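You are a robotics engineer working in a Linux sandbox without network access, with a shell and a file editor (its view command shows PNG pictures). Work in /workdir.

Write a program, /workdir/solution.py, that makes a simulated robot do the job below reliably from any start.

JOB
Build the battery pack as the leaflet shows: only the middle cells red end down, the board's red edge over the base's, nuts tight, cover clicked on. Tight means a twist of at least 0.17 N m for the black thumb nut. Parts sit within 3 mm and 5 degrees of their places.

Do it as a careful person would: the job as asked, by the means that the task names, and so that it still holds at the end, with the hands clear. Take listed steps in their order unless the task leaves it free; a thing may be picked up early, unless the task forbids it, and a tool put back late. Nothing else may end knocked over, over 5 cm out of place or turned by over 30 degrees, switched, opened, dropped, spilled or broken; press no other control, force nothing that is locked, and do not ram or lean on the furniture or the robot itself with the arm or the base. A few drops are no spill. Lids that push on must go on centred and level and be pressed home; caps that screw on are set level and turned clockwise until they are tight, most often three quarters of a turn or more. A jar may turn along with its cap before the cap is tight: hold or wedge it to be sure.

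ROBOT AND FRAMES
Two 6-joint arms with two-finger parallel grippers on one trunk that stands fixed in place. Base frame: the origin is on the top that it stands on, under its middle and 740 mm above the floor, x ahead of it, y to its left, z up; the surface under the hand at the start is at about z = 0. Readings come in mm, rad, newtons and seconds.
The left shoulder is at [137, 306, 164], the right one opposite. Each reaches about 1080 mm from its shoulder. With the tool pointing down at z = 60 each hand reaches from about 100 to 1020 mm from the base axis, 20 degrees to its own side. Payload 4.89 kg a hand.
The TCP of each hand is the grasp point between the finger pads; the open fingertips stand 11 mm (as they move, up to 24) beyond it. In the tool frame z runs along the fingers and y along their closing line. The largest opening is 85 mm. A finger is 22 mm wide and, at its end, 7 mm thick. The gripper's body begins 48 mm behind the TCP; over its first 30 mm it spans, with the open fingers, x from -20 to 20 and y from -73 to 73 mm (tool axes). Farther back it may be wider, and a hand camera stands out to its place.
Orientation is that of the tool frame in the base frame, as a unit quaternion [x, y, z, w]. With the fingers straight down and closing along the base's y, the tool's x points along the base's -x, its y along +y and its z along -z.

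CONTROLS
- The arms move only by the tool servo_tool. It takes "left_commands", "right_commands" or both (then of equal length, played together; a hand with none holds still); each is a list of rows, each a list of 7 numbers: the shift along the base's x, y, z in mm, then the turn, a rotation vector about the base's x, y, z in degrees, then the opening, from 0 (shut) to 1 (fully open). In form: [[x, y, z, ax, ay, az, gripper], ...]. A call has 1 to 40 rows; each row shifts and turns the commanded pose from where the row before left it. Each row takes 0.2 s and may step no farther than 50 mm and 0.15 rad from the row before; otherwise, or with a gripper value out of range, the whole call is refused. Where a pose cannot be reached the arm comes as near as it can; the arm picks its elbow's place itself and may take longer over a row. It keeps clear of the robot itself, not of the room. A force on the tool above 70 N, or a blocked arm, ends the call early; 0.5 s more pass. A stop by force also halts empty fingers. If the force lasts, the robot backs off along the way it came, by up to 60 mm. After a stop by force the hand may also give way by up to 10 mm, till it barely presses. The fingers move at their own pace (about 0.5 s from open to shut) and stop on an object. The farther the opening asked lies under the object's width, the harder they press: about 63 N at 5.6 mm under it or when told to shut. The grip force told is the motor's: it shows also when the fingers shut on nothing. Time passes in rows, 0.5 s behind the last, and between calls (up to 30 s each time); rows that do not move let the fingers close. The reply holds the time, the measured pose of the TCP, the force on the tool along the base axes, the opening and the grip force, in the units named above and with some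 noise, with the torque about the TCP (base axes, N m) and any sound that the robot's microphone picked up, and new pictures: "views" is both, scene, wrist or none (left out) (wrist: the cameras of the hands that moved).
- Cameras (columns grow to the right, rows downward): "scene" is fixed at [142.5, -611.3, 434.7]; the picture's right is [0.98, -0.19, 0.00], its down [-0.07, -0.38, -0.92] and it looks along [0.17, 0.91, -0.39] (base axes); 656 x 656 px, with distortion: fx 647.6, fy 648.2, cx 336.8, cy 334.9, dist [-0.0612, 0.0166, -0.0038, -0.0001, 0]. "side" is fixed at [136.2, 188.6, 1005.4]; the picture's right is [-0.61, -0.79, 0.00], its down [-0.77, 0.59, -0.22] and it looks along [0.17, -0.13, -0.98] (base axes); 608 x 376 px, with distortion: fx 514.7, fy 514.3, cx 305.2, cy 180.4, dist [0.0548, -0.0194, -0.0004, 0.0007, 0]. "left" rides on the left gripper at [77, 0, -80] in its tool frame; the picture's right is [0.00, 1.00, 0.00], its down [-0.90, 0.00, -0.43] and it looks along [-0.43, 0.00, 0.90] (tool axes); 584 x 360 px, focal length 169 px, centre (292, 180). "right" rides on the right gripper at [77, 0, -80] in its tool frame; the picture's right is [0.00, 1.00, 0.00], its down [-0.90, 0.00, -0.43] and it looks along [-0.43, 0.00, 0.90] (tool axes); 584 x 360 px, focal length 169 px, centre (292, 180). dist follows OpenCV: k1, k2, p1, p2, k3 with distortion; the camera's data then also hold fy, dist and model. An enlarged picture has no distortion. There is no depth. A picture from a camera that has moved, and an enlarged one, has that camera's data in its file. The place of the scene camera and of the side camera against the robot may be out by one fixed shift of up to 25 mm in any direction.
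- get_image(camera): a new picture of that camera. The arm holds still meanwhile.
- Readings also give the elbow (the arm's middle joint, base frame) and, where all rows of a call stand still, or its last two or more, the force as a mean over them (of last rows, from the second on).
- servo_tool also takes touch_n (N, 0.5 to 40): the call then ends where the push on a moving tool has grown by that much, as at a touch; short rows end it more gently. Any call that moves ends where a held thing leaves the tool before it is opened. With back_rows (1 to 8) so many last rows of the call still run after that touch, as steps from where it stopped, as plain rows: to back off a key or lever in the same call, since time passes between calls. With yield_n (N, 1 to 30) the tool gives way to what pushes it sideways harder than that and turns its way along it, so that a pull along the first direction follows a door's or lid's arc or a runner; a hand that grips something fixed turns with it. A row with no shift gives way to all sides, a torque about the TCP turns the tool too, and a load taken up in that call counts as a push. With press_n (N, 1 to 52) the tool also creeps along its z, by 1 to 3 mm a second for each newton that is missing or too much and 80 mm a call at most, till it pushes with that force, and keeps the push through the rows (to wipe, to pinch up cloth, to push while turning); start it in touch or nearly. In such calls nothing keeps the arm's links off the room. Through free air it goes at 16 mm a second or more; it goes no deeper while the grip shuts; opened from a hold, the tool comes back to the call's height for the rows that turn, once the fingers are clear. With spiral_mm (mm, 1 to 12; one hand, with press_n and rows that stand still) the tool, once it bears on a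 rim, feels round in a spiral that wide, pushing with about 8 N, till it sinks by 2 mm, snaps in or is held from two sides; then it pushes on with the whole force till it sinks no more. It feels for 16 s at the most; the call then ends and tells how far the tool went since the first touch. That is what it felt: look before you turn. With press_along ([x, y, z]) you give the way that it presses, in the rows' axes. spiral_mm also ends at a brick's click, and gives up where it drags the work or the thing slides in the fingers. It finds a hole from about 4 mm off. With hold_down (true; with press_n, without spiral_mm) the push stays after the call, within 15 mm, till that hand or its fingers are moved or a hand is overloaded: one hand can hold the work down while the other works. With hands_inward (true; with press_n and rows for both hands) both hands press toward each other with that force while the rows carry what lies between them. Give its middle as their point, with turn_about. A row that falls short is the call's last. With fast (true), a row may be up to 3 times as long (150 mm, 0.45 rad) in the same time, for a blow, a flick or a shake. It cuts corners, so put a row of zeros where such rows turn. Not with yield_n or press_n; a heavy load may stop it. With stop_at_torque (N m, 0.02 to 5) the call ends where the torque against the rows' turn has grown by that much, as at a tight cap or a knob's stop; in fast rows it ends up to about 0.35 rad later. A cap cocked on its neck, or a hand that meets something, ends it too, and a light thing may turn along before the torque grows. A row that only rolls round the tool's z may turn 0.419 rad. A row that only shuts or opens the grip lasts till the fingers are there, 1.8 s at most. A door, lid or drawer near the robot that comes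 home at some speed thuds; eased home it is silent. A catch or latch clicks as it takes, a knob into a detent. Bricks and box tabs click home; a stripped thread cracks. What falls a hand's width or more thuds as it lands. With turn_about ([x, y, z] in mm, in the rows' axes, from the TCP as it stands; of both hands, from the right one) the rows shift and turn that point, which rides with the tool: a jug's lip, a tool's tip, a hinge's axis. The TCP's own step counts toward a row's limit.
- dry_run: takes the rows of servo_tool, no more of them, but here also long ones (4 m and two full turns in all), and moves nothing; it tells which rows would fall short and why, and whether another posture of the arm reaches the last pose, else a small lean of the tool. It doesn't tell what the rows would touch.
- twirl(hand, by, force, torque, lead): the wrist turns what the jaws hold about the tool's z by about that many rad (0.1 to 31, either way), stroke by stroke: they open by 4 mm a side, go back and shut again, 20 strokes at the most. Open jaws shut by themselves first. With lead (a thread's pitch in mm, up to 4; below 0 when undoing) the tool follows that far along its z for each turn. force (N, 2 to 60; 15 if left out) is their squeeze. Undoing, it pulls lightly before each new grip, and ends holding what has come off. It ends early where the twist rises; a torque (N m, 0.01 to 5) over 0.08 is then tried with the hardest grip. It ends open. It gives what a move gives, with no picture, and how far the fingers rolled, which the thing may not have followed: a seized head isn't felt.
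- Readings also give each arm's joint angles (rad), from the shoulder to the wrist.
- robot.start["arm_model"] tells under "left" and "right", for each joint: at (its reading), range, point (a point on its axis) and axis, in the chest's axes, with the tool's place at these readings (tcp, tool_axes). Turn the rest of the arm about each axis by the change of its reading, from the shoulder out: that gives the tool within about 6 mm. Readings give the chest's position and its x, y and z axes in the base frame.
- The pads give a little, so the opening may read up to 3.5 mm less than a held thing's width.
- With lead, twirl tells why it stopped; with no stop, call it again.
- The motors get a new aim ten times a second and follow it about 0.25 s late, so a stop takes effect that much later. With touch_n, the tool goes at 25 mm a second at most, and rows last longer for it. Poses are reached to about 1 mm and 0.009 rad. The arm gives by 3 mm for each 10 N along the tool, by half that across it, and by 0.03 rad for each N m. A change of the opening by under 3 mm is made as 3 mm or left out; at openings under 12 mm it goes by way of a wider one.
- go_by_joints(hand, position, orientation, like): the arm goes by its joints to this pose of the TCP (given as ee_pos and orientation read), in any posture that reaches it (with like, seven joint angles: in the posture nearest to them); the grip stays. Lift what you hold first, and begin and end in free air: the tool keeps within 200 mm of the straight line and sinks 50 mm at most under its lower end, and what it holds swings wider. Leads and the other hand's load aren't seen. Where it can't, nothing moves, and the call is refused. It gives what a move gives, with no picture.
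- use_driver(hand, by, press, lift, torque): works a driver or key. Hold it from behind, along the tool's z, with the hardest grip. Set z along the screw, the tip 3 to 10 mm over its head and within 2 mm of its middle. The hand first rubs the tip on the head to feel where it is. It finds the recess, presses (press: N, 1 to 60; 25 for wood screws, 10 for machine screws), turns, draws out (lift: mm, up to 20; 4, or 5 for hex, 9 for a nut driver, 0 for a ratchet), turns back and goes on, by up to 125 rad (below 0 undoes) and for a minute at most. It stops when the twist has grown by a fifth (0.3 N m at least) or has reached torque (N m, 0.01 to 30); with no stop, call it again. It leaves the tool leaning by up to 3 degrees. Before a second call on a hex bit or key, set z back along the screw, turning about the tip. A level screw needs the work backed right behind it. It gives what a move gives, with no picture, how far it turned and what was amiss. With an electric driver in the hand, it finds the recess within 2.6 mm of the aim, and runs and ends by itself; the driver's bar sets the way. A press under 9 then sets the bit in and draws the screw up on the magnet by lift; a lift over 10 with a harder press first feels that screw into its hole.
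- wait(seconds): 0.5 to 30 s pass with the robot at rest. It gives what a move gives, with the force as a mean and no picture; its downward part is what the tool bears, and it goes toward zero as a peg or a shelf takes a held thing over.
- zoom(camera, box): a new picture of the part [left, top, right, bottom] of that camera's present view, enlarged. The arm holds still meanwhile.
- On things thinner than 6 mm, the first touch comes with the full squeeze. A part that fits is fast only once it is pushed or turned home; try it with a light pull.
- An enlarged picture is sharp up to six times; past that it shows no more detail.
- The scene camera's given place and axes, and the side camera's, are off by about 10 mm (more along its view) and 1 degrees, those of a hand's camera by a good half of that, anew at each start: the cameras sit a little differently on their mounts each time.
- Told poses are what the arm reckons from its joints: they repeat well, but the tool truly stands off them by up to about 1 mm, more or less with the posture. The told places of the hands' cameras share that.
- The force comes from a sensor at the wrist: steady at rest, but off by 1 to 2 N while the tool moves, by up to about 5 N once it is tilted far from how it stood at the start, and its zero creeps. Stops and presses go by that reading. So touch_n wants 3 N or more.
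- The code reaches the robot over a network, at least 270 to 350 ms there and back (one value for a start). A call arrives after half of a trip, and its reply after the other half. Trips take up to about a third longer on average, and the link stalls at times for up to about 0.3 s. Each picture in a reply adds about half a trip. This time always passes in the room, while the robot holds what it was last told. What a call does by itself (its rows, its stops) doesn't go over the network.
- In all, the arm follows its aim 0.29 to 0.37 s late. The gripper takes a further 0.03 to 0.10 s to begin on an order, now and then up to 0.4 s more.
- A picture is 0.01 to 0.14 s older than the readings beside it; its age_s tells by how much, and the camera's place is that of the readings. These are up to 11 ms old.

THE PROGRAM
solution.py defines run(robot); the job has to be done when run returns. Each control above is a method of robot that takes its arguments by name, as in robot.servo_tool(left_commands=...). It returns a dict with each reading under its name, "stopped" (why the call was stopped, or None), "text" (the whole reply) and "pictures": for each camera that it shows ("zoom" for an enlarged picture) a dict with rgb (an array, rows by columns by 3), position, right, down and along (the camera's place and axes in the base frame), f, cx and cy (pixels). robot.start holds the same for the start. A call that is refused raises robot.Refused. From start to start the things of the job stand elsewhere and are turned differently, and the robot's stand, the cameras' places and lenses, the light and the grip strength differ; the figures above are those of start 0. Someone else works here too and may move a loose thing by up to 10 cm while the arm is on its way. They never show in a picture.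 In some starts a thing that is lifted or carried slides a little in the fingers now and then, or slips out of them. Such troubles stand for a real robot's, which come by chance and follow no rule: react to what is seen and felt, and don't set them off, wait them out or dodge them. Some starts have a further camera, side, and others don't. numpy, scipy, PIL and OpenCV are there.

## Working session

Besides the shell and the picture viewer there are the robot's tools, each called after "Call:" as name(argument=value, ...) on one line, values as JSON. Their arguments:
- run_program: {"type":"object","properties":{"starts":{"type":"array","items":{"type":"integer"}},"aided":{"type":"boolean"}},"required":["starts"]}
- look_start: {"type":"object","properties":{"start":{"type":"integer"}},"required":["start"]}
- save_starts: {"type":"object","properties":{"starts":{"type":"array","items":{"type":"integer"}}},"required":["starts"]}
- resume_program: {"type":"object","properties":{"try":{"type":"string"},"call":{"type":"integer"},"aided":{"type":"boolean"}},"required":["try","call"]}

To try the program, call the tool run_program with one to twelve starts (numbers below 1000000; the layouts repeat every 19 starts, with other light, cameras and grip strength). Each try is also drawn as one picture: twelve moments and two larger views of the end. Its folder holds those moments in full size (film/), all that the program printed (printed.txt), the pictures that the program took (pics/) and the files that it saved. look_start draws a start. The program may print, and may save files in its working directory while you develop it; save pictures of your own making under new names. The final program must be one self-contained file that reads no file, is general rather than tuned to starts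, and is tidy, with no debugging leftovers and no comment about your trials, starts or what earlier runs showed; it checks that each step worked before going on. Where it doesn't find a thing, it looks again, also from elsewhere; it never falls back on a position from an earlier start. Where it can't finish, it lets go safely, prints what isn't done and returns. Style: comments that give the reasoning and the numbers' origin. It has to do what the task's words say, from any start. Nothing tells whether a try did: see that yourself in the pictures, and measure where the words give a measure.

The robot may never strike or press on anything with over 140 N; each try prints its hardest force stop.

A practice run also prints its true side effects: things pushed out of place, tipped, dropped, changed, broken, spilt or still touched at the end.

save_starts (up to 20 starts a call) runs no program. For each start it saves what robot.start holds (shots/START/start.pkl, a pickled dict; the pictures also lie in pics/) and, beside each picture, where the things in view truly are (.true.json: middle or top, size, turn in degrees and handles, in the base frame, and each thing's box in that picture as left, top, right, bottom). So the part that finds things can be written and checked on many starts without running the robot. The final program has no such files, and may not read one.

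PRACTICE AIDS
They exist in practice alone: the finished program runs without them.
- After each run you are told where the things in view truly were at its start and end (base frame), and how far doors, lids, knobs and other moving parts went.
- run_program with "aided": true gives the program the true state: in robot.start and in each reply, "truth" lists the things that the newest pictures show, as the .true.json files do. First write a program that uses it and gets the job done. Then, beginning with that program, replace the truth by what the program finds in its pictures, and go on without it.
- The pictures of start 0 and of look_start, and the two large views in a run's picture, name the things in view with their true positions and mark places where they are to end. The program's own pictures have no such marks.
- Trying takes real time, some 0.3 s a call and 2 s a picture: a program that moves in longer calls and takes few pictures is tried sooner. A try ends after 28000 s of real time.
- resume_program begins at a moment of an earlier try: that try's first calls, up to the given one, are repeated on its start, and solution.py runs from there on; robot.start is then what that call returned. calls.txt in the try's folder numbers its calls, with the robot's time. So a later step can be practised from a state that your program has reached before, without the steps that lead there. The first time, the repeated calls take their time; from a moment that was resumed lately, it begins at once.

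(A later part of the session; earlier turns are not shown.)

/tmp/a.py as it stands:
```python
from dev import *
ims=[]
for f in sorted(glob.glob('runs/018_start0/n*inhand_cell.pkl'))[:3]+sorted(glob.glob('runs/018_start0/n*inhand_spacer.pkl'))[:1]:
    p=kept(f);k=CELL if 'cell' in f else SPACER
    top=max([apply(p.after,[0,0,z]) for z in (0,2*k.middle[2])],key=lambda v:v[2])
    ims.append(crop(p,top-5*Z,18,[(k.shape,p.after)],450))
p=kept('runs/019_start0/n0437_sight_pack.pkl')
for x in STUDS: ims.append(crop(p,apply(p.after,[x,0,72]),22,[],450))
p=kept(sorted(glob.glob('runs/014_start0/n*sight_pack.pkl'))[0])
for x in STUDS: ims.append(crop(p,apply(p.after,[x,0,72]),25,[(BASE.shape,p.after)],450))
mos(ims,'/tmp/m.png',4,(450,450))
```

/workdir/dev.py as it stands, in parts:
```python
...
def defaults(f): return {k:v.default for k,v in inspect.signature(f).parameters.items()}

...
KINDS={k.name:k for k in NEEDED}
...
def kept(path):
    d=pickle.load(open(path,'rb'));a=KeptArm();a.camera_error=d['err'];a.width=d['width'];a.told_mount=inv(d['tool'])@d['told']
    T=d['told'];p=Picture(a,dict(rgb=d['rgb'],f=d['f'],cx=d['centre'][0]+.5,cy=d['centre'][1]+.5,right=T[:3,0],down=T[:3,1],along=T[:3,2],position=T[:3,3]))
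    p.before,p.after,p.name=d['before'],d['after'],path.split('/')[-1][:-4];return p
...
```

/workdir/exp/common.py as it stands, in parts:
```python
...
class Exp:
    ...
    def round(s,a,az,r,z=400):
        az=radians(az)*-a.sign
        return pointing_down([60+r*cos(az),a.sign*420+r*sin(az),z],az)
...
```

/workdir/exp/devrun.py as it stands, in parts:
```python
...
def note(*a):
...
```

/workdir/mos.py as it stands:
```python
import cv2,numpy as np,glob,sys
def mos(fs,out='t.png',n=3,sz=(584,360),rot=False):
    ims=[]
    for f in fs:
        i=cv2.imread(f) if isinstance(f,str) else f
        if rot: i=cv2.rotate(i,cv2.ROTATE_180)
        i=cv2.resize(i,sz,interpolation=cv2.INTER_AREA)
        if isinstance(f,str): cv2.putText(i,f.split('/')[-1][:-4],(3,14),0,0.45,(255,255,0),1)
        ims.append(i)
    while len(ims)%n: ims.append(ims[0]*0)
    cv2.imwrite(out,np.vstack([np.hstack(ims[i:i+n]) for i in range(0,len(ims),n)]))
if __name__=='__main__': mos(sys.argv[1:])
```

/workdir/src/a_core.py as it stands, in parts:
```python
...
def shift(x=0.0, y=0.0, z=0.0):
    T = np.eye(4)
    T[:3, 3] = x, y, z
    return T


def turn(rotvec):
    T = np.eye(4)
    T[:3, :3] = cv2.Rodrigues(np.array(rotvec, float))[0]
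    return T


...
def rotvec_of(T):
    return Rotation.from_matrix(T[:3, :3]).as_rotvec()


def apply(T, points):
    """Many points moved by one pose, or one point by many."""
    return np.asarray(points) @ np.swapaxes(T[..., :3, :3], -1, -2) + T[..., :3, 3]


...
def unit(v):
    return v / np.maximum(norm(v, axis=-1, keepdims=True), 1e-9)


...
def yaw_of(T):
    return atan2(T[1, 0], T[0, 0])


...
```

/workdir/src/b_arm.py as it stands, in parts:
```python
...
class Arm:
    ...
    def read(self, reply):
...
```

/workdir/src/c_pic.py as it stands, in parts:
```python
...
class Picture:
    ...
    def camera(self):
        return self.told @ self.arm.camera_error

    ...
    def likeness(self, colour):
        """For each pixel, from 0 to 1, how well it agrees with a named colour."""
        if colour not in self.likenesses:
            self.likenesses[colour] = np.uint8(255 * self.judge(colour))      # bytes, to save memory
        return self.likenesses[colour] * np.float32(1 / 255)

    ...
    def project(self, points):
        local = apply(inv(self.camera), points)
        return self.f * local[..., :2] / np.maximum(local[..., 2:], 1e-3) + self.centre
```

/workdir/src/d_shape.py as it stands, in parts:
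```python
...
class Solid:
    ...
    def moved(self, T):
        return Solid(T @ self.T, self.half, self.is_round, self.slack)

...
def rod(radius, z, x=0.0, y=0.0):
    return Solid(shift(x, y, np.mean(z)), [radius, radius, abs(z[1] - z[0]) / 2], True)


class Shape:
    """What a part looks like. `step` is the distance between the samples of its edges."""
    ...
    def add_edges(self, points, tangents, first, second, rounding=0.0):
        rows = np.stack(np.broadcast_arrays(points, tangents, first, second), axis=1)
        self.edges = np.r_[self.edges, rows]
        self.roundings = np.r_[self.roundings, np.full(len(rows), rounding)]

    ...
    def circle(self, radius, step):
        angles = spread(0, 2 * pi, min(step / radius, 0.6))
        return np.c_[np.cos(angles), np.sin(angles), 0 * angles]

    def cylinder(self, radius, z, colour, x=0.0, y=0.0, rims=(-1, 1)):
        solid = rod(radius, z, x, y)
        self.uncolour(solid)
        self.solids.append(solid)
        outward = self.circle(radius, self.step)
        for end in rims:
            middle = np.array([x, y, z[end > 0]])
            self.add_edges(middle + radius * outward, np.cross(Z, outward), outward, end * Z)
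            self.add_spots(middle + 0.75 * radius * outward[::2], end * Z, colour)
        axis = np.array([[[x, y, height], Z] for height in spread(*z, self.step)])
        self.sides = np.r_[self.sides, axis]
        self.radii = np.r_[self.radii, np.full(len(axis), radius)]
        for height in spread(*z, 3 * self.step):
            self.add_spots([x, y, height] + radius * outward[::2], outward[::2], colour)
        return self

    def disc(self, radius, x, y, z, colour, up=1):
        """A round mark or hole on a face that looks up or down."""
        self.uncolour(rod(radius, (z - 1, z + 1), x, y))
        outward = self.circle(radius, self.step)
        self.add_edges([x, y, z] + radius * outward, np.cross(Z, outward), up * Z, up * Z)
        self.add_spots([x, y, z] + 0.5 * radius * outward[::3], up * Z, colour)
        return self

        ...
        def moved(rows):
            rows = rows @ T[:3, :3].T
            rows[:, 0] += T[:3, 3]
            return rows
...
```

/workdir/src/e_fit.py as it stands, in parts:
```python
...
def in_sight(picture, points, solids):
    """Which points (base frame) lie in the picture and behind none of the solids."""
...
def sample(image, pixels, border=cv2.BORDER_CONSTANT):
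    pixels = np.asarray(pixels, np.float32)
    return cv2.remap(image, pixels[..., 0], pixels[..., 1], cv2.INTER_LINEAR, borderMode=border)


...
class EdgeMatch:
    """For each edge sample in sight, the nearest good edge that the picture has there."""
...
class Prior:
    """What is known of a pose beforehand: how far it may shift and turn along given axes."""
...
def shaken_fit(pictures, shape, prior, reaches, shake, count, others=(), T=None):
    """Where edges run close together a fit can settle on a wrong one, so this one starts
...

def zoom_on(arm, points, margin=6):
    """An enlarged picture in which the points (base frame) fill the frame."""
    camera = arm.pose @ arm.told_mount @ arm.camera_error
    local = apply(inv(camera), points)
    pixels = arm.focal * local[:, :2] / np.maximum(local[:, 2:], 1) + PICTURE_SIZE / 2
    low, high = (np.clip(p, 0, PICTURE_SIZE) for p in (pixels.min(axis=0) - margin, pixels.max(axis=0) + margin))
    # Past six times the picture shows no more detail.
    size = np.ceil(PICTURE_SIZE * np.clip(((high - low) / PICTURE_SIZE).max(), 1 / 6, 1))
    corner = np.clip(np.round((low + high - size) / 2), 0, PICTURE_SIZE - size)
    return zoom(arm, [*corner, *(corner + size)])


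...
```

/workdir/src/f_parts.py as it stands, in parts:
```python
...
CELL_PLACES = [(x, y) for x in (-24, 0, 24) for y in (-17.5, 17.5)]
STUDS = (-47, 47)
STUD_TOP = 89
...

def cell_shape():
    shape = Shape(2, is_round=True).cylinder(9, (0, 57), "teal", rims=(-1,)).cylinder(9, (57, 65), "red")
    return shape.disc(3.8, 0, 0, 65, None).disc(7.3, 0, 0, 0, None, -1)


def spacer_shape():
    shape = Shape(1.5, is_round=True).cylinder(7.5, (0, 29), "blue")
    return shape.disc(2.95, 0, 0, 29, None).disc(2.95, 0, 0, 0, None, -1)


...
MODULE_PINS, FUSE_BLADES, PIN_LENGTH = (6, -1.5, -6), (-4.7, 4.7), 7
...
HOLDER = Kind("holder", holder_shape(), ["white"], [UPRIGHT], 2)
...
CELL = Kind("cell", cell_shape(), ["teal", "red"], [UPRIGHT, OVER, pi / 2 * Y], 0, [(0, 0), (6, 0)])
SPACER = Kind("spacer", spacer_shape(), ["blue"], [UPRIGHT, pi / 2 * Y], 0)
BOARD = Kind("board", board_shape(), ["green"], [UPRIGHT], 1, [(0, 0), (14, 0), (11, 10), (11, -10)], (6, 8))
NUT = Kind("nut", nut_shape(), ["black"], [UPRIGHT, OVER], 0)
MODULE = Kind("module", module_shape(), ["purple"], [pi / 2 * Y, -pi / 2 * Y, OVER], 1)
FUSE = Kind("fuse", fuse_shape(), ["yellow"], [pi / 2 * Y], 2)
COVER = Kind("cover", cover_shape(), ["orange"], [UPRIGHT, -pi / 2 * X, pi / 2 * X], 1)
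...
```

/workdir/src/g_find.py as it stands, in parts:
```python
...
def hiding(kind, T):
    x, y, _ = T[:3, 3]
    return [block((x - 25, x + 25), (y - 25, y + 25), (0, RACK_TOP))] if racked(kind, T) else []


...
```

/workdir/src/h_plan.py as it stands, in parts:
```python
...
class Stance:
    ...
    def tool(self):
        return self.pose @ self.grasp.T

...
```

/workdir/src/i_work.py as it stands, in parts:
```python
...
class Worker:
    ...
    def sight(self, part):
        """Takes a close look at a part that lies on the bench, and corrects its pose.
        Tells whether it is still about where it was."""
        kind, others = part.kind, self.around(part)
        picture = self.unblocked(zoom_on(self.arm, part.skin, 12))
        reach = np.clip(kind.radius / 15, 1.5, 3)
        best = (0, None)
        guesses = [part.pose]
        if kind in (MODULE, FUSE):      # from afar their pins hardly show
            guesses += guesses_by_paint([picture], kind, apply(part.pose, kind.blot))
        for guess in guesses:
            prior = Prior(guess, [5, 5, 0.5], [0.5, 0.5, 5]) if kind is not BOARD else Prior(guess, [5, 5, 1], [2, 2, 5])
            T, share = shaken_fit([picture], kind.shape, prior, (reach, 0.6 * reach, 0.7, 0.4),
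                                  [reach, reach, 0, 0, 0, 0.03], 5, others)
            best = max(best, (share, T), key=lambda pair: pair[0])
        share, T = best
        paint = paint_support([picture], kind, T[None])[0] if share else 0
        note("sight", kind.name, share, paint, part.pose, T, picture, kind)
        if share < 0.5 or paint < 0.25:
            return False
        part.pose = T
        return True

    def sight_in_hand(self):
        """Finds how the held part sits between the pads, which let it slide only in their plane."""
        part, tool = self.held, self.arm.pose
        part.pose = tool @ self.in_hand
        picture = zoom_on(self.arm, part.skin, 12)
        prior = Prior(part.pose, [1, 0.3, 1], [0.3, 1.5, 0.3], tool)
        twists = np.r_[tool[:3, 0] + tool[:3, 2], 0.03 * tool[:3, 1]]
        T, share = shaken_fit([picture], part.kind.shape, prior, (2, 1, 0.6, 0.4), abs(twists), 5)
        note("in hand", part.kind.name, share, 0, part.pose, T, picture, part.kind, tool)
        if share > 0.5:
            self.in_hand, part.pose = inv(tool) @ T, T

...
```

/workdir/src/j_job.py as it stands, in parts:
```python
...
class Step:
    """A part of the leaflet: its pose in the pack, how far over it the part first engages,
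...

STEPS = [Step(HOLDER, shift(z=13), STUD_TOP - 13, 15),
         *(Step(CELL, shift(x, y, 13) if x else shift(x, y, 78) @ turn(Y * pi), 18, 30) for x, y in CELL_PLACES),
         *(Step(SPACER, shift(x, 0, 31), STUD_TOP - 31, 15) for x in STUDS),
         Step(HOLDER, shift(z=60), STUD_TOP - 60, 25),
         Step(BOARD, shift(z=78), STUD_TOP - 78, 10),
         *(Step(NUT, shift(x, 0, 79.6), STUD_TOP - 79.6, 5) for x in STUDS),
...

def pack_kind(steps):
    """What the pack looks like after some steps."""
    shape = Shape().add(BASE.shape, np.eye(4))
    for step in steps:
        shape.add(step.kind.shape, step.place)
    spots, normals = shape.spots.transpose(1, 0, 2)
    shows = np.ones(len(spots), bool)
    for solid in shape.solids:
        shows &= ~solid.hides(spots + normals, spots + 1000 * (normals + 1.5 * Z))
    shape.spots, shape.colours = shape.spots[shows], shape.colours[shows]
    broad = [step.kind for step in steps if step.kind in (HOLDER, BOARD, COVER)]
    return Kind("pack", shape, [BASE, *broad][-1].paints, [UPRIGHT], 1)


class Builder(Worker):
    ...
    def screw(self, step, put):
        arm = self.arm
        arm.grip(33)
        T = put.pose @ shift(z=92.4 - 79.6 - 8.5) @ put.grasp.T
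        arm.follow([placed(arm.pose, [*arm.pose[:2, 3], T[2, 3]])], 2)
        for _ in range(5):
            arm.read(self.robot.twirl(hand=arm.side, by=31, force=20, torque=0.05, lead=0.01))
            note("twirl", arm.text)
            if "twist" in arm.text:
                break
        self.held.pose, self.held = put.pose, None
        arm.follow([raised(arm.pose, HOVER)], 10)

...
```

View /tmp/m.png

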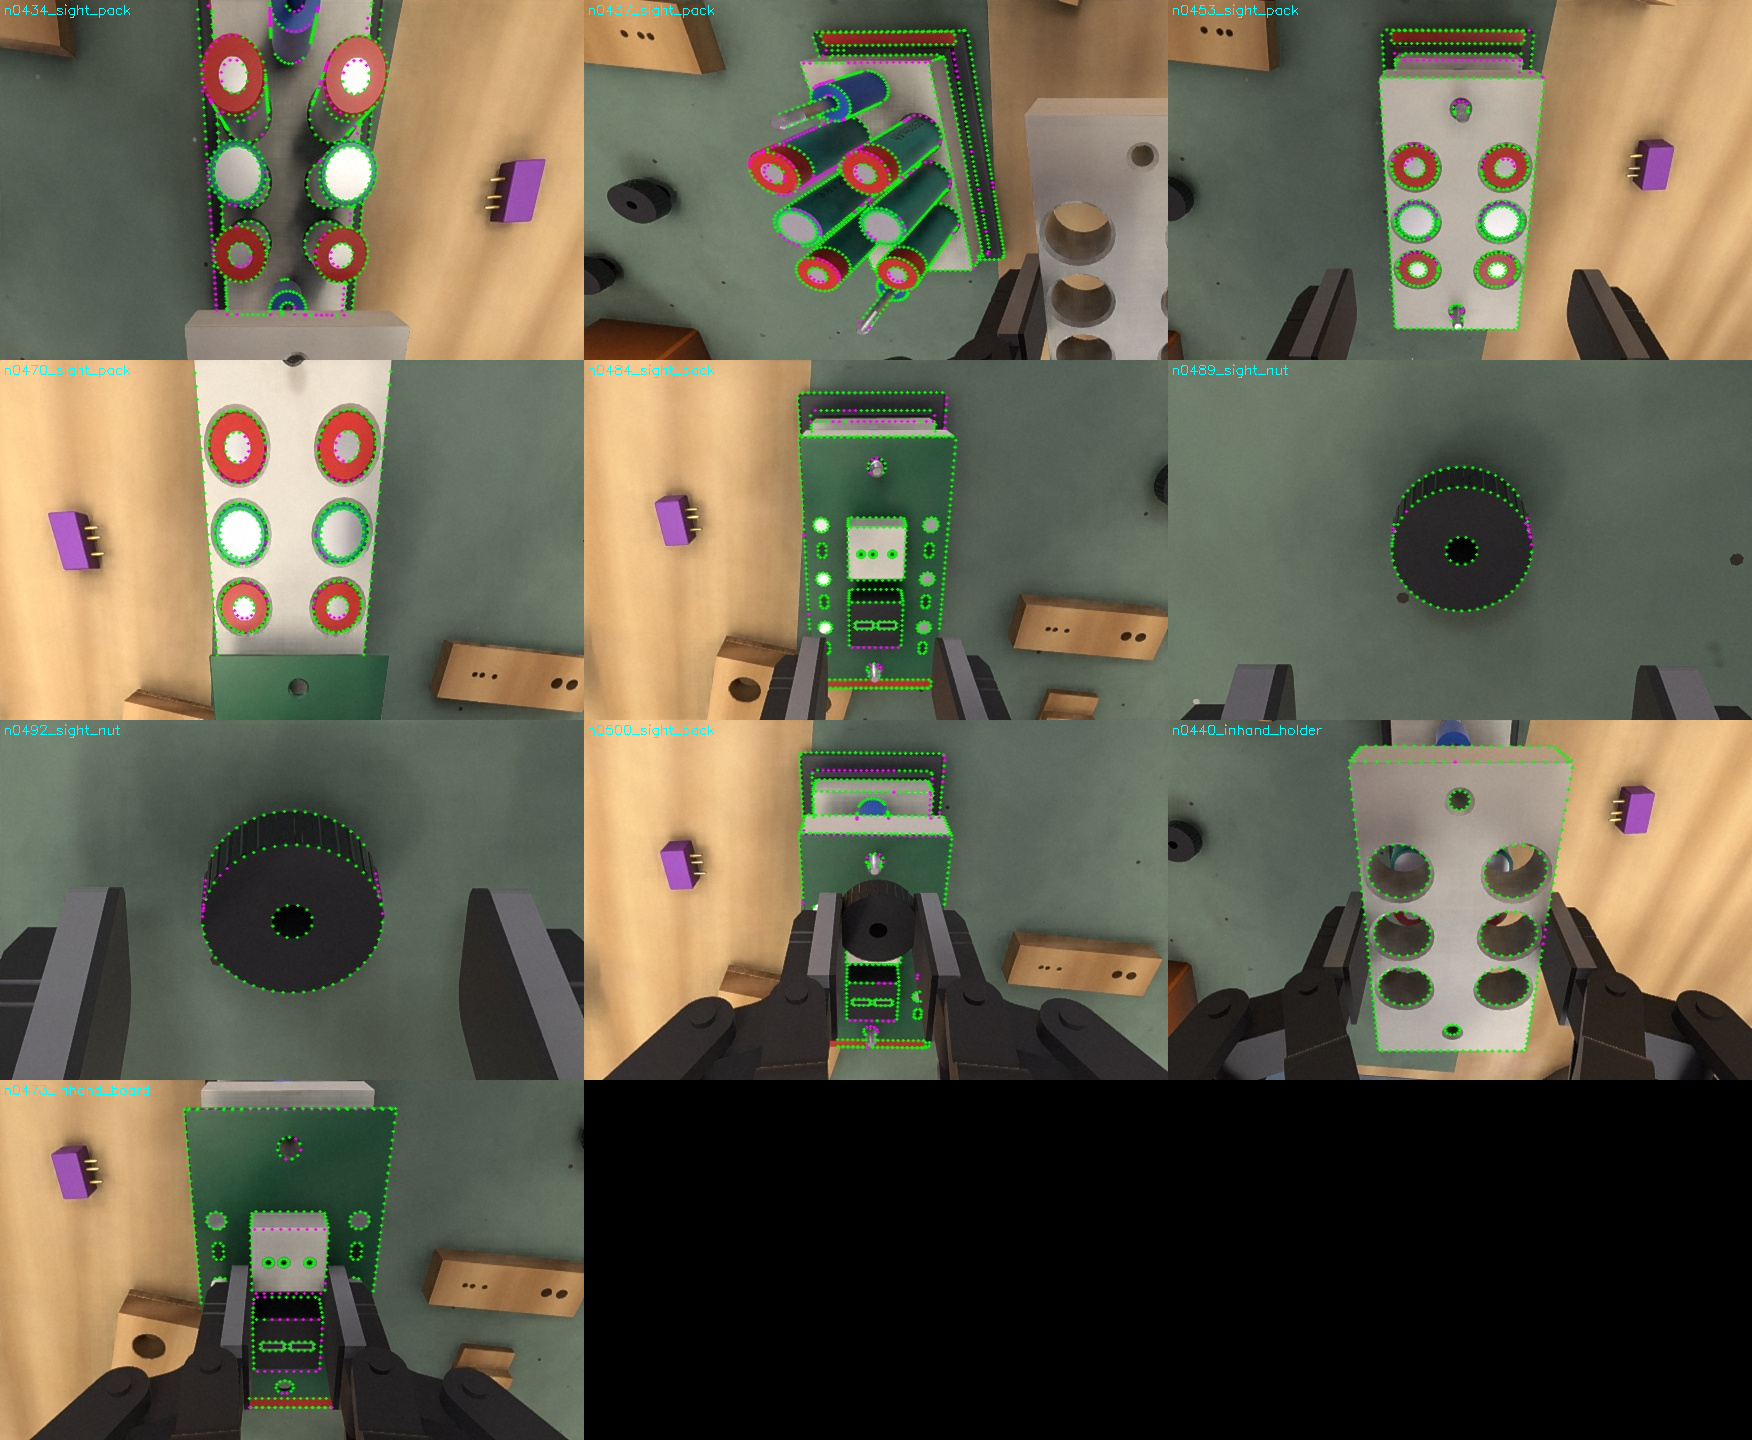

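```bash
cd /workdir; export OMP_NUM_THREADS=1; python - < /tmp/a.py && echo ok
```

```text
ok
```

View /tmp/m.png

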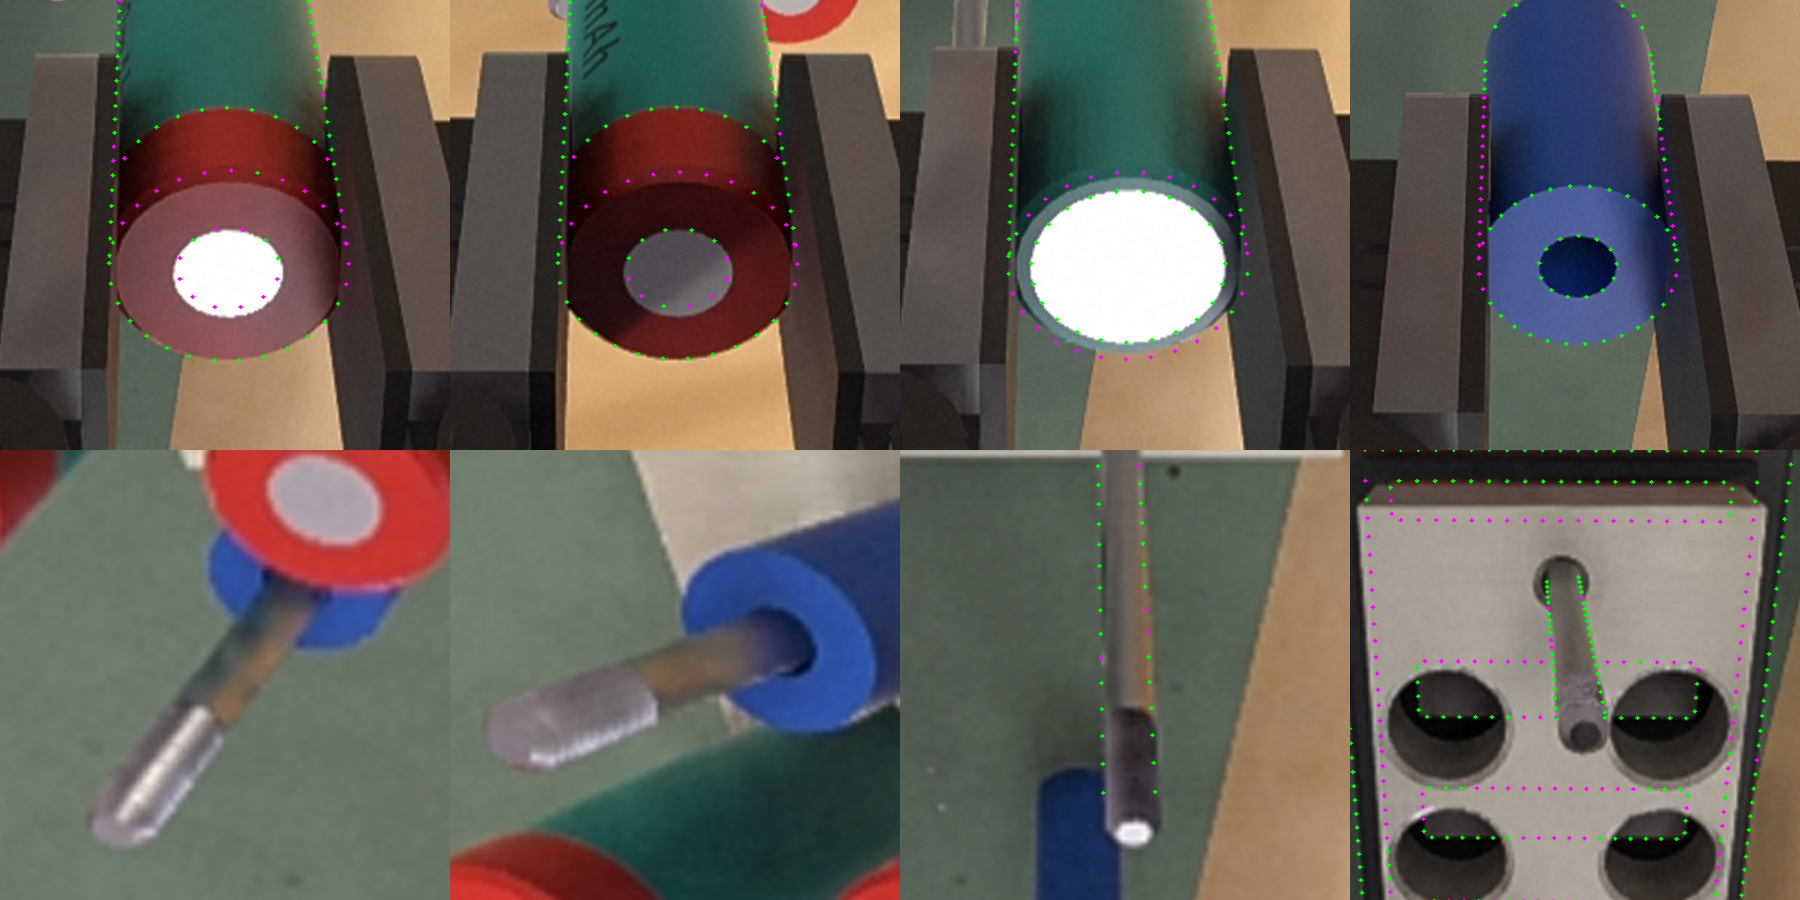

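```bash
cd /workdir; export OMP_NUM_THREADS=1; python - <<'E'
p='src/d_shape.py'; s=open(p).read()
s=s.replace('''    def cylinder(self, radius, z, colour, x=0.0, y=0.0, rims=(-1, 1)):
        solid = rod(radius, z, x, y)
''','''    def cylinder(self, radius, z, colour, x=0.0, y=0.0, rims=(-1, 1), rounding=0.0):
        solid = rod(radius, z, x, y)
        solid.slack += 0.35 * rounding
''')
s=s.replace('''            self.add_edges(middle + radius * outward, np.cross(Z, outward), outward, end * Z)
''','''            rim = middle + radius * outward - rounding * (outward + end * Z)
            self.add_edges(rim, np.cross(Z, outward), outward, end * Z, rounding)
''')
open(p,'w').write(s)
E
cat > /tmp/a.py <<'E'
from dev import *
def build(R=9,face=8.5,button=4.1,band=57,face0=8.5,foot=7.3,c=0.5):
    s=Shape(1.5,is_round=True).cylinder(R,(0,band),"teal",rims=(-1,),rounding=c).cylinder(R,(band,65),"red",rims=(1,),rounding=c)
    o=s.circle(R,1.5);s.add_edges(R*o+band*Z,np.cross(Z,o),o,o)
    return s.disc(face,0,0,65,None).disc(button,0,0,65,None).disc(face0,0,0,0,None,-1).disc(foot,0,0,0,None,-1)
P=[kept(f) for f in sorted(glob.glob('runs/018_start0/n*_cell.pkl'))]
par=defaults(build)
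def poses(par):
    sh=build(**par);out=[]
    for p in P:
        pr=Prior(p.before,[1,.3,1],[.3,1.5,.3],p.tool) if 'hand' in p.name else Prior(p.before,[5,5,.5],[.5,.5,5])
        out.append(shaken_fit([p],sh,pr,(2,1,.6,.4),[.7,.7,.7,0,0,0],3))
    return out
for it in range(3):
    Ts=poses(par)
    for k in par:
        ds=np.linspace(-.4,.4,9);cs=[]
        for d in ds:
            sh=build(**{**par,k:par[k]+d});c=[]
            for p,(T,_) in zip(P,Ts):
                m=EdgeMatch(p,sh,T,.6);c.extend(np.where(m.found,1-1/(1+(m.offsets/1.)**2),1))
            cs.append(np.mean(c))
        par[k]+=ds[np.argmin(cs)]
    print({k:round(float(v),2) for k,v in par.items()})
for p,(T,sh) in zip(P,poses(par)):
    R=p.tool[:3,:3] if 'hand' in p.name else np.eye(3)
    print(p.name,round(sh,2),(apply(T,CELL.middle)-apply(p.before,CELL.middle))@R,np.degrees(rotvec_of(T@inv(p.before)))@R,apply(T,CELL.middle))
E
python - < /tmp/a.py
```

```text
{'R': 9.0, 'face': 8.5, 'button': 4.1, 'band': 56.6, 'face0': 8.5, 'foot': 7.3, 'c': 0.8}
{'R': 9.0, 'face': 8.5, 'button': 4.1, 'band': 56.4, 'face0': 8.4, 'foot': 7.3, 'c': 0.9}
{'R': 9.0, 'face': 8.5, 'button': 4.1, 'band': 56.4, 'face0': 8.4, 'foot': 7.3, 'c': 0.9}
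n0144_sight_cell 0.82 [-0.34 -0.45  1.52] [-0.72  0.16 -0.  ] [223.64 -45.28  39.38]
n0162_inhand_cell 0.9 [-1.1   0.72  0.94] [0.05 0.04 0.  ] [233.02 141.16 134.36]
n0175_sight_cell 0.76 [ 0.43 -0.18  0.62] [ 0.   -0.58  0.  ] [178.36 -38.3   39.06]
n0193_inhand_cell 0.92 [-1.   -0.03  0.25] [-0.25  0.12 -0.  ] [266.36 145.28 133.9 ]
n0210_sight_cell 0.66 [ 0.2  -1.08  0.41] [-0.6  -0.36  0.  ] [218.1  -87.44  37.96]
n0228_inhand_cell 0.93 [-0.48 -0.05 -0.17] [ 0.27  0.63 -0.  ] [235.71 116.46 132.89]
n0245_sight_cell 0.84 [0.42 0.52 0.05] [-0.27  0.13 -0.  ] [184.1    4.17  38.12]
n0263_inhand_cell 0.96 [ 0.18  0.13 -0.45] [ 0.14  1.41 -0.  ] [269.71 119.38 134.12]
n0280_sight_cell 0.9 [0.3  0.66 1.12] [ 0.51 -0.89  0.  ] [ 177.64 -156.84   32.78]
n0293_inhand_cell 0.87 [-0.38  0.28  0.3 ] [ 0.21  0.65 -0.  ] [238.1   91.99 133.73]
n0309_sight_cell 0.95 [ 0.53 -1.19  1.78] [-0.4  -0.03 -0.  ] [266.49  10.86  34.87]
n0322_inhand_cell 0.91 [-1.22 -0.13  2.15] [0.   1.03 0.  ] [272.73  97.09 131.94]
```

```bash
cd /workdir; export OMP_NUM_THREADS=1; python - <<'E'
p='src/f_parts.py'; s=open(p).read()
a=s.index('def cell_shape'); b=s.index('def spacer_shape')
s=s[:a]+'''def cell_shape():
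    shape = Shape(2, is_round=True).cylinder(9, (0, 56.5), "teal", rims=(-1,), rounding=0.8)
    shape.cylinder(9, (56.5, 65), "red", rims=(1,), rounding=0.8)
    outward = shape.circle(9, 2)
    shape.add_edges(9 * outward + 56.5 * Z, np.cross(Z, outward), outward, outward)
    return shape.disc(8.5, 0, 0, 65, "red").disc(4.1, 0, 0, 65, None).disc(8.45, 0, 0, 0, None, -1).disc(7.3, 0, 0, 0, None, -1)


'''+s[b:]
open(p,'w').write(s)
E
cat > /tmp/a.py <<'E'
from dev import *
import dev
cks={139:1,154:1,159:1,171:2,190:2,206:3,225:3,241:4,260:4,276:5,290:5,305:6,319:6,332:7,351:7,363:8,382:8,400:9,434:9,437:9,453:10,470:10,484:11,500:11}
P=[kept(f) for f in sorted(glob.glob('runs/01[489]_start0/n*sight_pack.pkl'))]
base=[s.place.copy() for s in STEPS]
for dz in (0,0.5,1,1.5):
    for s,T in zip(STEPS,base): s.place=shift(z=dz)@T
    out=[]
    for p in P:
        k=pack_kind(STEPS[:cks[int(p.name[1:5])]])
        T0=shift(*p.after[:2,3],0)@turn(Z*yaw_of(p.after))
        T,sh=shaken_fit([p],k.shape,Prior(T0,[.5,.5,.06],[.04,.04,.5]),(1.5,.7,.4),[.7,.7,0,0,0,0],2)
        out.append([sh,*T[:3,3],np.degrees(yaw_of(T))])
    out=np.array(out);print(dz,out.mean(0),out.std(0),out[:,0])
E
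python - < /tmp/a.py
```

```text
0 [  0.66 253.   118.49   0.08 -83.76] [0.07 0.22 0.3  0.05 0.12] [0.79 0.71 0.7  0.7  0.78 0.71 0.63 0.72 0.64 0.74 0.58 0.65 0.58 0.64 0.63 0.62 0.53 0.65 0.54 0.69 0.76 0.64 0.54]
0.5 [  0.69 253.04 118.38   0.05 -83.76] [0.07 0.2  0.33 0.05 0.13] [0.8  0.76 0.75 0.73 0.75 0.74 0.66 0.74 0.65 0.76 0.6  0.68 0.58 0.66 0.67 0.67 0.55 0.66 0.57 0.75 0.8  0.64 0.68]
1 [  0.69 253.06 118.24   0.   -83.75] [0.08 0.2  0.29 0.05 0.11] [0.82 0.75 0.74 0.72 0.72 0.72 0.65 0.77 0.66 0.76 0.58 0.67 0.59 0.68 0.69 0.7  0.51 0.65 0.59 0.72 0.8  0.64 0.78]
1.5 [  0.68 253.08 118.11  -0.04 -83.75] [0.07 0.23 0.31 0.06 0.12] [0.75 0.75 0.74 0.76 0.7  0.71 0.61 0.72 0.57 0.67 0.56 0.66 0.56 0.68 0.69 0.72 0.62 0.66 0.61 0.66 0.76 0.69 0.88]
```

```bash
cd /workdir; export OMP_NUM_THREADS=1; python - <<'E'
p='src/j_job.py'; s=open(p).read()
a=s.index('STEPS = ['); b=s.index('def pack_kind')
s=s[:a]+'''STEPS = [Step(HOLDER, shift(z=14), STUD_TOP - 14, 15),
         *(Step(CELL, shift(x, y, 14) if x else shift(x, y, 79) @ turn(Y * pi), 18, 30) for x, y in CELL_PLACES),
         *(Step(SPACER, shift(x, 0, 32), STUD_TOP - 32, 15) for x in STUDS),
         Step(HOLDER, shift(z=61), STUD_TOP - 61, 25),
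         Step(BOARD, shift(z=79), STUD_TOP - 79, 10),
         *(Step(NUT, shift(x, 0, 80.6), STUD_TOP - 80.6, 5) for x in STUDS),
         Step(FUSE, shift(16, 0, 92), PIN_LENGTH, 40),
         Step(MODULE, shift(-16, 0, 92), PIN_LENGTH, 40),
         Step(COVER, shift(z=6), 100, 40)]


'''+s[b:]
s=s.replace('T = put.pose @ shift(z=92.4 - 79.6 - 8.5) @ put.grasp.T','T = put.pose @ shift(z=93 - 80.6 - 8.5) @ put.grasp.T')
open(p,'w').write(s)

p='src/e_fit.py'; s=open(p).read()
s=s.replace('''def zoom_on(''','''def close_fit(picture, shape, T, shifts, degrees, reach, others=(), axes=np.eye(4)):
    """Fits one close picture, given how far off the pose may be along some axes.

    The errors of its edge samples go together, so the picture counts for a tenth of what
    their number suggests; else a rim seen 0.1 mm too wide would put a part 2 mm too near."""
    prior = Prior(T, 0.1 * np.array(shifts), 0.1 * np.array(degrees), axes)
    spread_of = np.r_[np.minimum(shifts, reach), np.radians(np.minimum(degrees, 2))]
    shake = abs(np.kron(np.eye(2), axes[:3, :3])) @ spread_of
    return shaken_fit([picture], shape, prior, (reach, 0.6 * reach, 0.7, 0.4), shake, 5, others)


def paint_seen(picture, shape, T, others=()):
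    """How well the spots that are in sight have their colours (0 to 1)."""
    points, normals = apply(T, shape.spots[:, 0]), shape.spots[:, 1] @ T[:3, :3].T
    seen = (unit(picture.camera[:3, 3] - points) * normals).sum(axis=1) > 0.3
    seen &= in_sight(picture, points + 0.3 * normals, [*(solid.moved(T) for solid in shape.solids), *others])
    scores = [sample(picture.likeness(colour), picture.project(points[seen & (shape.colours == colour)])[None])
              for colour in set(shape.colours[seen])]
    return np.hstack(scores).mean() if scores else 0.0


def zoom_on(''')
open(p,'w').write(s)

p='src/i_work.py'; s=open(p).read()
a=s.index('        for guess in guesses:'); b=s.index('        note("sight"')
s=s[:a]+'''        for guess in guesses:
            T, share = close_fit(picture, kind.shape, guess, [15, 15, 0.6], [0.4, 0.4, 15], reach, others)
            best = max(best, (share, T), key=lambda pair: pair[0])
        share, T = best
        paint = paint_seen(picture, kind.shape, T, others) if share else 0
'''+s[b:]
a=s.index('        prior = Prior(part.pose, [1, 0.3, 1]'); b=s.index('        note("in hand"')
s=s[:a]+'''        T, share = close_fit(picture, part.kind.shape, part.pose, [0.8, 0.4, 0.8], [0.3, 1.5, 0.3], 2, axes=tool)
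'''+s[b:]
s=s.replace('note("in hand", part.kind.name, share, 0,','note("in hand", part.kind.name, share, paint_seen(picture, part.kind.shape, T),')
open(p,'w').write(s)
E
cat > /tmp/a.py <<'E'
from dev import *
cks={139:1,154:1,159:1,171:2,190:2,206:3,225:3,241:4,260:4,276:5,290:5,305:6,319:6,332:7,351:7,363:8,382:8,400:9,434:9,437:9,453:10,470:10,484:11,500:11}
for f in sorted(glob.glob('runs/01[489]_start0/n*.pkl')+glob.glob('runs/020_start0/n*.pkl')):
    p=kept(f);nm=p.name.split('_')[-1];k=pack_kind(STEPS[:cks[int(p.name[1:5])]]) if nm=='pack' else KINDS[nm]
    if 'hand' in p.name: T,sh=close_fit(p,k.shape,p.before,[.8,.4,.8],[.3,1.5,.3],2,axes=p.tool);R=p.tool[:3,:3];o=[]
    else: o=hiding(k,p.before);T,sh=close_fit(p,k.shape,p.before,[15,15,.6],[.4,.4,15],np.clip(k.radius/15,1.5,3),o);R=np.eye(3)
    print(p.name,'%.2f %.2f'%(sh,paint_seen(p,k.shape,T,o)),(apply(T,k.middle)-apply(p.before,k.middle))@R,np.degrees(rotvec_of(T@inv(p.before)))@R,T[:3,3])
E
python - < /tmp/a.py
```

```text
n0115_sight_holder 1.00 0.97 [ 0.14 -0.22  0.17] [0.02 0.   0.08] [342.2  245.54  -0.21]
n0126_sight_base 0.86 0.72 [-0.08 -0.38  0.03] [-0.02 -0.02 -0.06] [252.39 118.08   0.3 ]
n0129_inhand_holder 0.95 0.78 [-0.14  0.17  0.18] [ 0.03  0.29 -0.02] [251.3  118.68 103.65]
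n0139_sight_pack 0.72 0.78 [ 0.55  0.06 -0.03] [0.   0.02 0.12] [252.94 118.16   0.41]
n0143_sight_cell 0.69 0.76 [-0.44  0.67  0.01] [-0.  0. -0.] [223.8  -44.11   5.37]
n0154_sight_pack 0.75 0.82 [ 0.28 -0.47 -0.03] [-0.02  0.03  0.24] [253.07 118.45   0.36]
n0157_inhand_cell 0.53 0.86 [ 0.01 -0.04  0.  ] [-0.   -0.03  0.03] [233.3  139.54 101.98]
n0144_sight_cell 0.71 0.81 [-0.32  0.74  0.01] [ 0.   -0.    1.42] [223.92 -44.04   5.37]
n0159_sight_pack 0.73 0.84 [ 0.37 -0.4  -0.03] [0.   0.02 0.29] [253.16 118.53   0.35]
n0162_inhand_cell 0.28 0.92 [-0.07  0.06 -0.03] [ 0.02  0.04 -0.08] [233.31 140.29 102.82]
n0171_sight_pack 0.76 0.80 [-0.08 -0.32 -0.08] [ 0.04  0.01 -0.03] [252.8  118.28   0.89]
n0175_sight_cell 0.80 0.76 [-0.17  0.03 -0.  ] [-0.01  0.01 -0.  ] [177.7  -38.21   5.93]
n0190_sight_pack 0.68 0.82 [ 0.61 -0.17 -0.07] [-0.04 -0.05 -0.16] [253.59 118.21   1.01]
n0193_inhand_cell 0.78 0.91 [-0.42 -0.05 -0.09] [-0.05  0.55 -0.07] [267.07 145.07 101.74]
n0206_sight_pack 0.71 0.84 [ 0.06  0.07 -0.09] [-0.01 -0.04  0.09] [253.48 118.16   0.42]
n0210_sight_cell 0.91 1.00 [-0.96  0.47  0.01] [-0.01  0.01  0.72] [216.92 -86.01  70.05]
n0225_sight_pack 0.57 0.69 [-0.08 -0.36 -0.08] [0.03 0.02 0.18] [253.15 117.88   0.78]
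n0228_inhand_cell 0.75 0.82 [-0.13 -0.04  0.06] [ 0.01 -0.26 -0.05] [235.93 115.97 165.15]
n0241_sight_pack 0.75 0.73 [-0.02  0.28  0.01] [-0.    0.03 -0.08] [252.94 118.61   0.13]
n0245_sight_cell 0.92 0.73 [ 0.45  0.69 -0.  ] [-0.01  0.01  0.  ] [183.95   4.07  70.56]
n0260_sight_pack 0.66 0.68 [ 0.01 -0.27 -0.06] [ 0.07  0.04 -0.1 ] [252.88 118.46   0.2 ]
n0263_inhand_cell 0.70 0.84 [ 0.3  -0.02  0.07] [-0.    0.34 -0.  ] [270.19 118.99 166.1 ]
n0276_sight_pack 0.76 0.78 [-0.16  0.02 -0.04] [ 0.04 -0.09  0.04] [252.71 118.77   0.59]
n0280_sight_cell 0.60 0.89 [0.03 1.07 0.  ] [ 0.01 -0.02  0.  ] [ 177.05 -156.81   -0.83]
n0290_sight_pack 0.58 0.65 [-0.19 -0.44 -0.01] [ 0.02 -0.05  0.05] [252.69 118.41   0.43]
n0293_inhand_cell 0.72 0.86 [-0.19  0.13 -0.05] [ 0.04  0.31 -0.  ] [238.3   91.93 101.58]
n0305_sight_pack 0.68 0.61 [ 0.2   0.05 -0.06] [ 0.01  0.02 -0.1 ] [252.94 118.5    0.53]
n0309_sight_cell 0.72 1.00 [ 0.28  0.04 -0.01] [ 0.02 -0.02  0.7 ] [266.24  12.34   0.58]
n0319_sight_pack 0.57 0.62 [ 0.21 -0.7  -0.02] [-0.01  0.06 -0.14] [253.1  117.97   0.63]
n0322_inhand_cell 0.54 0.95 [-0.08 -0.04  0.02] [-0.01  0.14 -0.01] [272.75  96.2  101.55]
n0332_sight_pack 0.68 0.68 [-0.05  0.04 -0.05] [ 0.04 -0.02  0.15] [252.87 118.36   0.63]
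n0336_sight_spacer 0.93 1.00 [0.33 0.36 0.01] [-0.01 -0.    0.44] [238.32 287.54   0.17]
n0351_sight_pack 0.68 0.50 [-0.01  0.22  0.06] [-0.12 -0.01  0.05] [252.93 118.67   1.09]
n0354_inhand_spacer 0.73 0.91 [0.02 0.   0.04] [-0.01 -0.    0.  ] [247.77 164.36 106.07]
n0363_sight_pack 0.73 0.52 [-0.26 -0.06 -0.1 ] [-0.02  0.02 -0.05] [252.77 118.4    1.43]
n0367_sight_spacer 0.90 1.00 [ 0.42 -0.27 -0.01] [ 0.01 -0.01  0.44] [ 306.15 -117.51    0.43]
n0382_sight_pack 0.62 0.55 [ 0.49 -0.85 -0.02] [-0.02 -0.02 -0.2 ] [253.13 117.55   1.32]
n0385_inhand_spacer 0.76 0.94 [-0.16  0.03 -0.1 ] [0.01 0.18 0.06] [258.47  71.27 104.33]
n0400_sight_pack 0.63 0.69 [ 0.11 -0.36 -0.05] [-0.06  0.02  0.17] [253.17 117.9    1.54]
n0404_sight_holder 0.94 0.99 [-0.1  -0.15 -0.19] [-0.05 -0.    0.01] [341.44 379.55   0.98]
n0405_sight_holder 0.80 0.99 [-0.04 -0.16 -0.15] [-0.03 -0.    0.02] [341.5  379.55   1.02]
n0408_sight_holder 0.23 0.17 [-6.68 -1.37 -0.  ] [-0.  -0.  -3.2] [334.7  378.63   0.01]
n0423_sight_holder 1.00 0.99 [ 0.02  0.1  -0.12] [-0.05  0.    0.01] [276.59 382.53   0.35]
n0426_sight_holder 1.00 0.98 [-0.12  0.08 -0.08] [ 0.01 -0.01  0.04] [276.51 382.62   0.17]
n0434_sight_pack 0.58 0.31 [-0.1   0.28  0.08] [ 0.02 -0.03 -0.21] [252.84 119.03   0.96]
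n0437_sight_pack 0.66 0.76 [-0.37  0.29 -0.09] [-0.07 -0.08  0.43] [252.6  118.98   0.79]
n0440_inhand_holder 0.95 0.75 [ 0.03  0.18 -0.05] [0.04 0.13 0.02] [252.97 118.24 104.34]
n0453_sight_pack 0.78 0.82 [-0.3  -0.46 -0.14] [ 0.03  0.03 -0.19] [253.27 118.6    0.34]
n0457_sight_board 0.86 0.61 [ 0.22  0.11 -0.07] [-0.01 -0.03  0.13] [451.51 -38.19  10.04]
n0461_sight_board 0.85 0.76 [-0.45 -0.27 -0.05] [ 0.   -0.06  0.01] [450.98 -38.44   9.82]
n0470_sight_pack 0.75 0.49 [ 0.46 -0.69 -0.02] [ 0.   -0.    0.22] [253.27 118.02   0.62]
n0473_inhand_board 0.69 0.87 [0.2  0.09 0.26] [ 0.01 -0.    0.01] [252.95 117.66 105.63]
n0484_sight_pack 0.89 0.80 [-0.45  0.46 -0.06] [ 0.03  0.02 -0.16] [252.9  118.52   1.5 ]
n0489_sight_nut 0.93 1.00 [0.68 0.09 0.  ] [ 0.   -0.    1.16] [418.08 159.57   0.11]
n0492_sight_nut 0.93 1.00 [-0.25 -0.36  0.01] [-0.   -0.    0.72] [417.88 159.27   0.15]
n0500_sight_pack 0.55 0.63 [ 0.14  0.65 -0.14] [ 0.02 -0.   -0.06] [253.05 119.2    2.04]
```

```bash
cd /workdir; export OMP_NUM_THREADS=1; python - <<'E'
p='src/e_fit.py'; s=open(p).read()
a=s.index('def close_fit'); b=s.index('def paint_seen')
s=s[:a]+'''def close_fit(picture, kind, T, shifts, degrees, reach, others=(), axes=np.eye(4)):
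    """Fits one close picture, given how far off the pose may be along some axes.

    One picture tells distance only by size, and a rim seen 0.1 mm too wide puts a cell 2 mm
    too near. So the fitted place is weighed against the known one along the line of sight."""
    spread_of = np.r_[np.minimum(shifts, reach), np.radians(np.minimum(degrees, 2))]
    shake = abs(np.kron(np.eye(2), axes[:3, :3])) @ spread_of
    prior = Prior(T, shifts, degrees, axes)
    fitted, share = shaken_fit([picture], kind.shape, prior, (reach, 0.6 * reach, 0.7, 0.4), shake, 5, others)
    moved = apply(fitted, kind.middle) - apply(T, kind.middle)
    ray = apply(fitted, kind.middle) - picture.camera[:3, 3]
    doubt = np.outer(ray, ray) * (0.15 / kind.blot_width * 2) ** 2 + 0.05 ** 2 * np.eye(3)
    known = axes[:3, :3] @ np.diag(np.square(shifts)) @ axes[:3, :3].T
    return shift(*-doubt @ np.linalg.solve(known + doubt, moved)) @ fitted, share


'''+s[b:]
open(p,'w').write(s)
p='src/i_work.py'; s=open(p).read()
s=s.replace('close_fit(picture, kind.shape, guess','close_fit(picture, kind, guess').replace('close_fit(picture, part.kind.shape,','close_fit(picture, part.kind,')
open(p,'w').write(s)
E
sed -i 's/close_fit(p,k.shape,/close_fit(p,k,/g' /tmp/a.py; python - < /tmp/a.py | grep -v sight_pack
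```

```text
n0115_sight_holder 1.00 0.97 [ 0.15 -0.17  0.32] [ 0.38 -0.17  0.05] [342.24 245.64  -0.06]
n0126_sight_base 0.87 0.72 [-0.18 -0.29  0.  ] [-0.13 -0.16 -0.03] [252.4  118.08   0.28]
n0129_inhand_holder 0.96 0.78 [-0.19  0.23  0.25] [ 0.1   0.25 -0.06] [251.24 118.73 103.59]
n0143_sight_cell 0.87 0.72 [-0.53  0.2   0.06] [-0.57  0.13 -0.  ] [223.64 -44.9    5.42]
n0157_inhand_cell 0.90 0.97 [-0.99  0.04 -0.53] [ 0.56  0.11 -0.17] [233.44 140.48 102.51]
n0144_sight_cell 0.88 0.78 [-0.42  0.27  0.06] [-0.55  0.13  0.72] [223.75 -44.82   5.42]
n0162_inhand_cell 0.92 0.95 [-0.37  0.67 -0.22] [ 0.06 -0.07 -0.12] [232.68 140.59 103.02]
n0175_sight_cell 0.85 0.73 [ 0.3  -0.04  0.03] [-0.07 -0.66  0.72] [178.56 -38.31   5.96]
n0193_inhand_cell 0.90 0.94 [-0.61 -0.05 -0.32] [-0.26  0.13 -0.11] [266.64 145.13 101.97]
n0210_sight_cell 0.93 1.00 [-0.83  0.17  0.01] [-0.51 -0.15  0.72] [216.96 -86.03  70.06]
n0228_inhand_cell 0.91 0.83 [-0.44 -0.06 -0.23] [ 0.26  0.71 -0.  ] [235.71 116.81 165.44]
n0245_sight_cell 0.97 0.70 [ 0.37  0.57 -0.01] [-0.29  0.22  0.7 ] [184.     4.12  70.56]
n0263_inhand_cell 0.92 0.85 [-0.05  0.18 -0.1 ] [ 0.12  1.44 -0.11] [269.83 119.93 166.27]
n0280_sight_cell 0.86 0.91 [0.03 1.15 0.02] [ 0.47 -0.86  0.73] [ 177.53 -156.48   -0.82]
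n0293_inhand_cell 0.88 0.84 [-0.12  0.33 -0.09] [0.08 0.6  0.09] [238.15  91.67 101.63]
n0309_sight_cell 0.93 1.00 [ 0.22 -0.49  0.07] [-0.26 -0.06 -0.  ] [266.2   11.65   0.66]
n0322_inhand_cell 0.87 0.96 [ 0.   -0.22  0.24] [ 0.05  0.95 -0.01] [273.02  95.69 101.33]
n0336_sight_spacer 0.93 1.00 [ 0.48  0.33 -0.  ] [-0.24 -0.39  1.15] [238.57 287.45   0.16]
n0354_inhand_spacer 0.72 0.91 [0.03 0.02 0.05] [-0.29  0.14  0.  ] [247.69 164.31 106.06]
n0367_sight_spacer 0.99 1.00 [ 0.43 -0.07 -0.01] [ 0.78 -0.14  0.  ] [ 306.19 -117.12    0.43]
n0385_inhand_spacer 0.97 0.90 [-0.21  0.3  -0.2 ] [-0.1   0.28 -0.11] [258.17  71.26 104.43]
n0404_sight_holder 0.99 0.99 [-0.18 -0.09 -0.5 ] [-0.05  0.26 -0.01] [341.32 379.61   0.67]
n0405_sight_holder 1.00 0.99 [-0.14  0.01 -0.61] [-0.04  0.2  -0.01] [341.37 379.72   0.56]
n0408_sight_holder 0.23 0.17 [-6.87 -1.4  -0.34] [-0.16  0.11 -3.14] [334.49 378.58  -0.33]
n0423_sight_holder 1.00 0.99 [ 0.03  0.07 -0.11] [-0.16 -0.17 -0.  ] [276.62 382.48   0.36]
n0426_sight_holder 1.00 0.99 [-0.12  0.09 -0.1 ] [ 0.06 -0.08  0.02] [276.52 382.63   0.15]
n0440_inhand_holder 0.95 0.75 [ 0.06  0.2  -0.1 ] [0.35 0.18 0.06] [253.   118.21 104.39]
n0457_sight_board 0.87 0.61 [ 0.2   0.12 -0.12] [-0.06 -0.01  0.14] [451.49 -38.18   9.99]
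n0461_sight_board 0.85 0.76 [-0.46 -0.28 -0.01] [ 0.03 -0.16 -0.01] [450.99 -38.45   9.86]
n0473_inhand_board 0.76 0.87 [0.33 0.31 0.37] [ 0.16 -0.23 -0.21] [253.14 117.79 105.53]
n0489_sight_nut 0.91 1.00 [0.69 0.11 0.  ] [ 0.11 -0.17 -0.  ] [418.11 159.61   0.11]
n0492_sight_nut 0.91 1.00 [-0.24 -0.34  0.02] [0.06 0.   0.44] [417.88 159.3    0.16]
```

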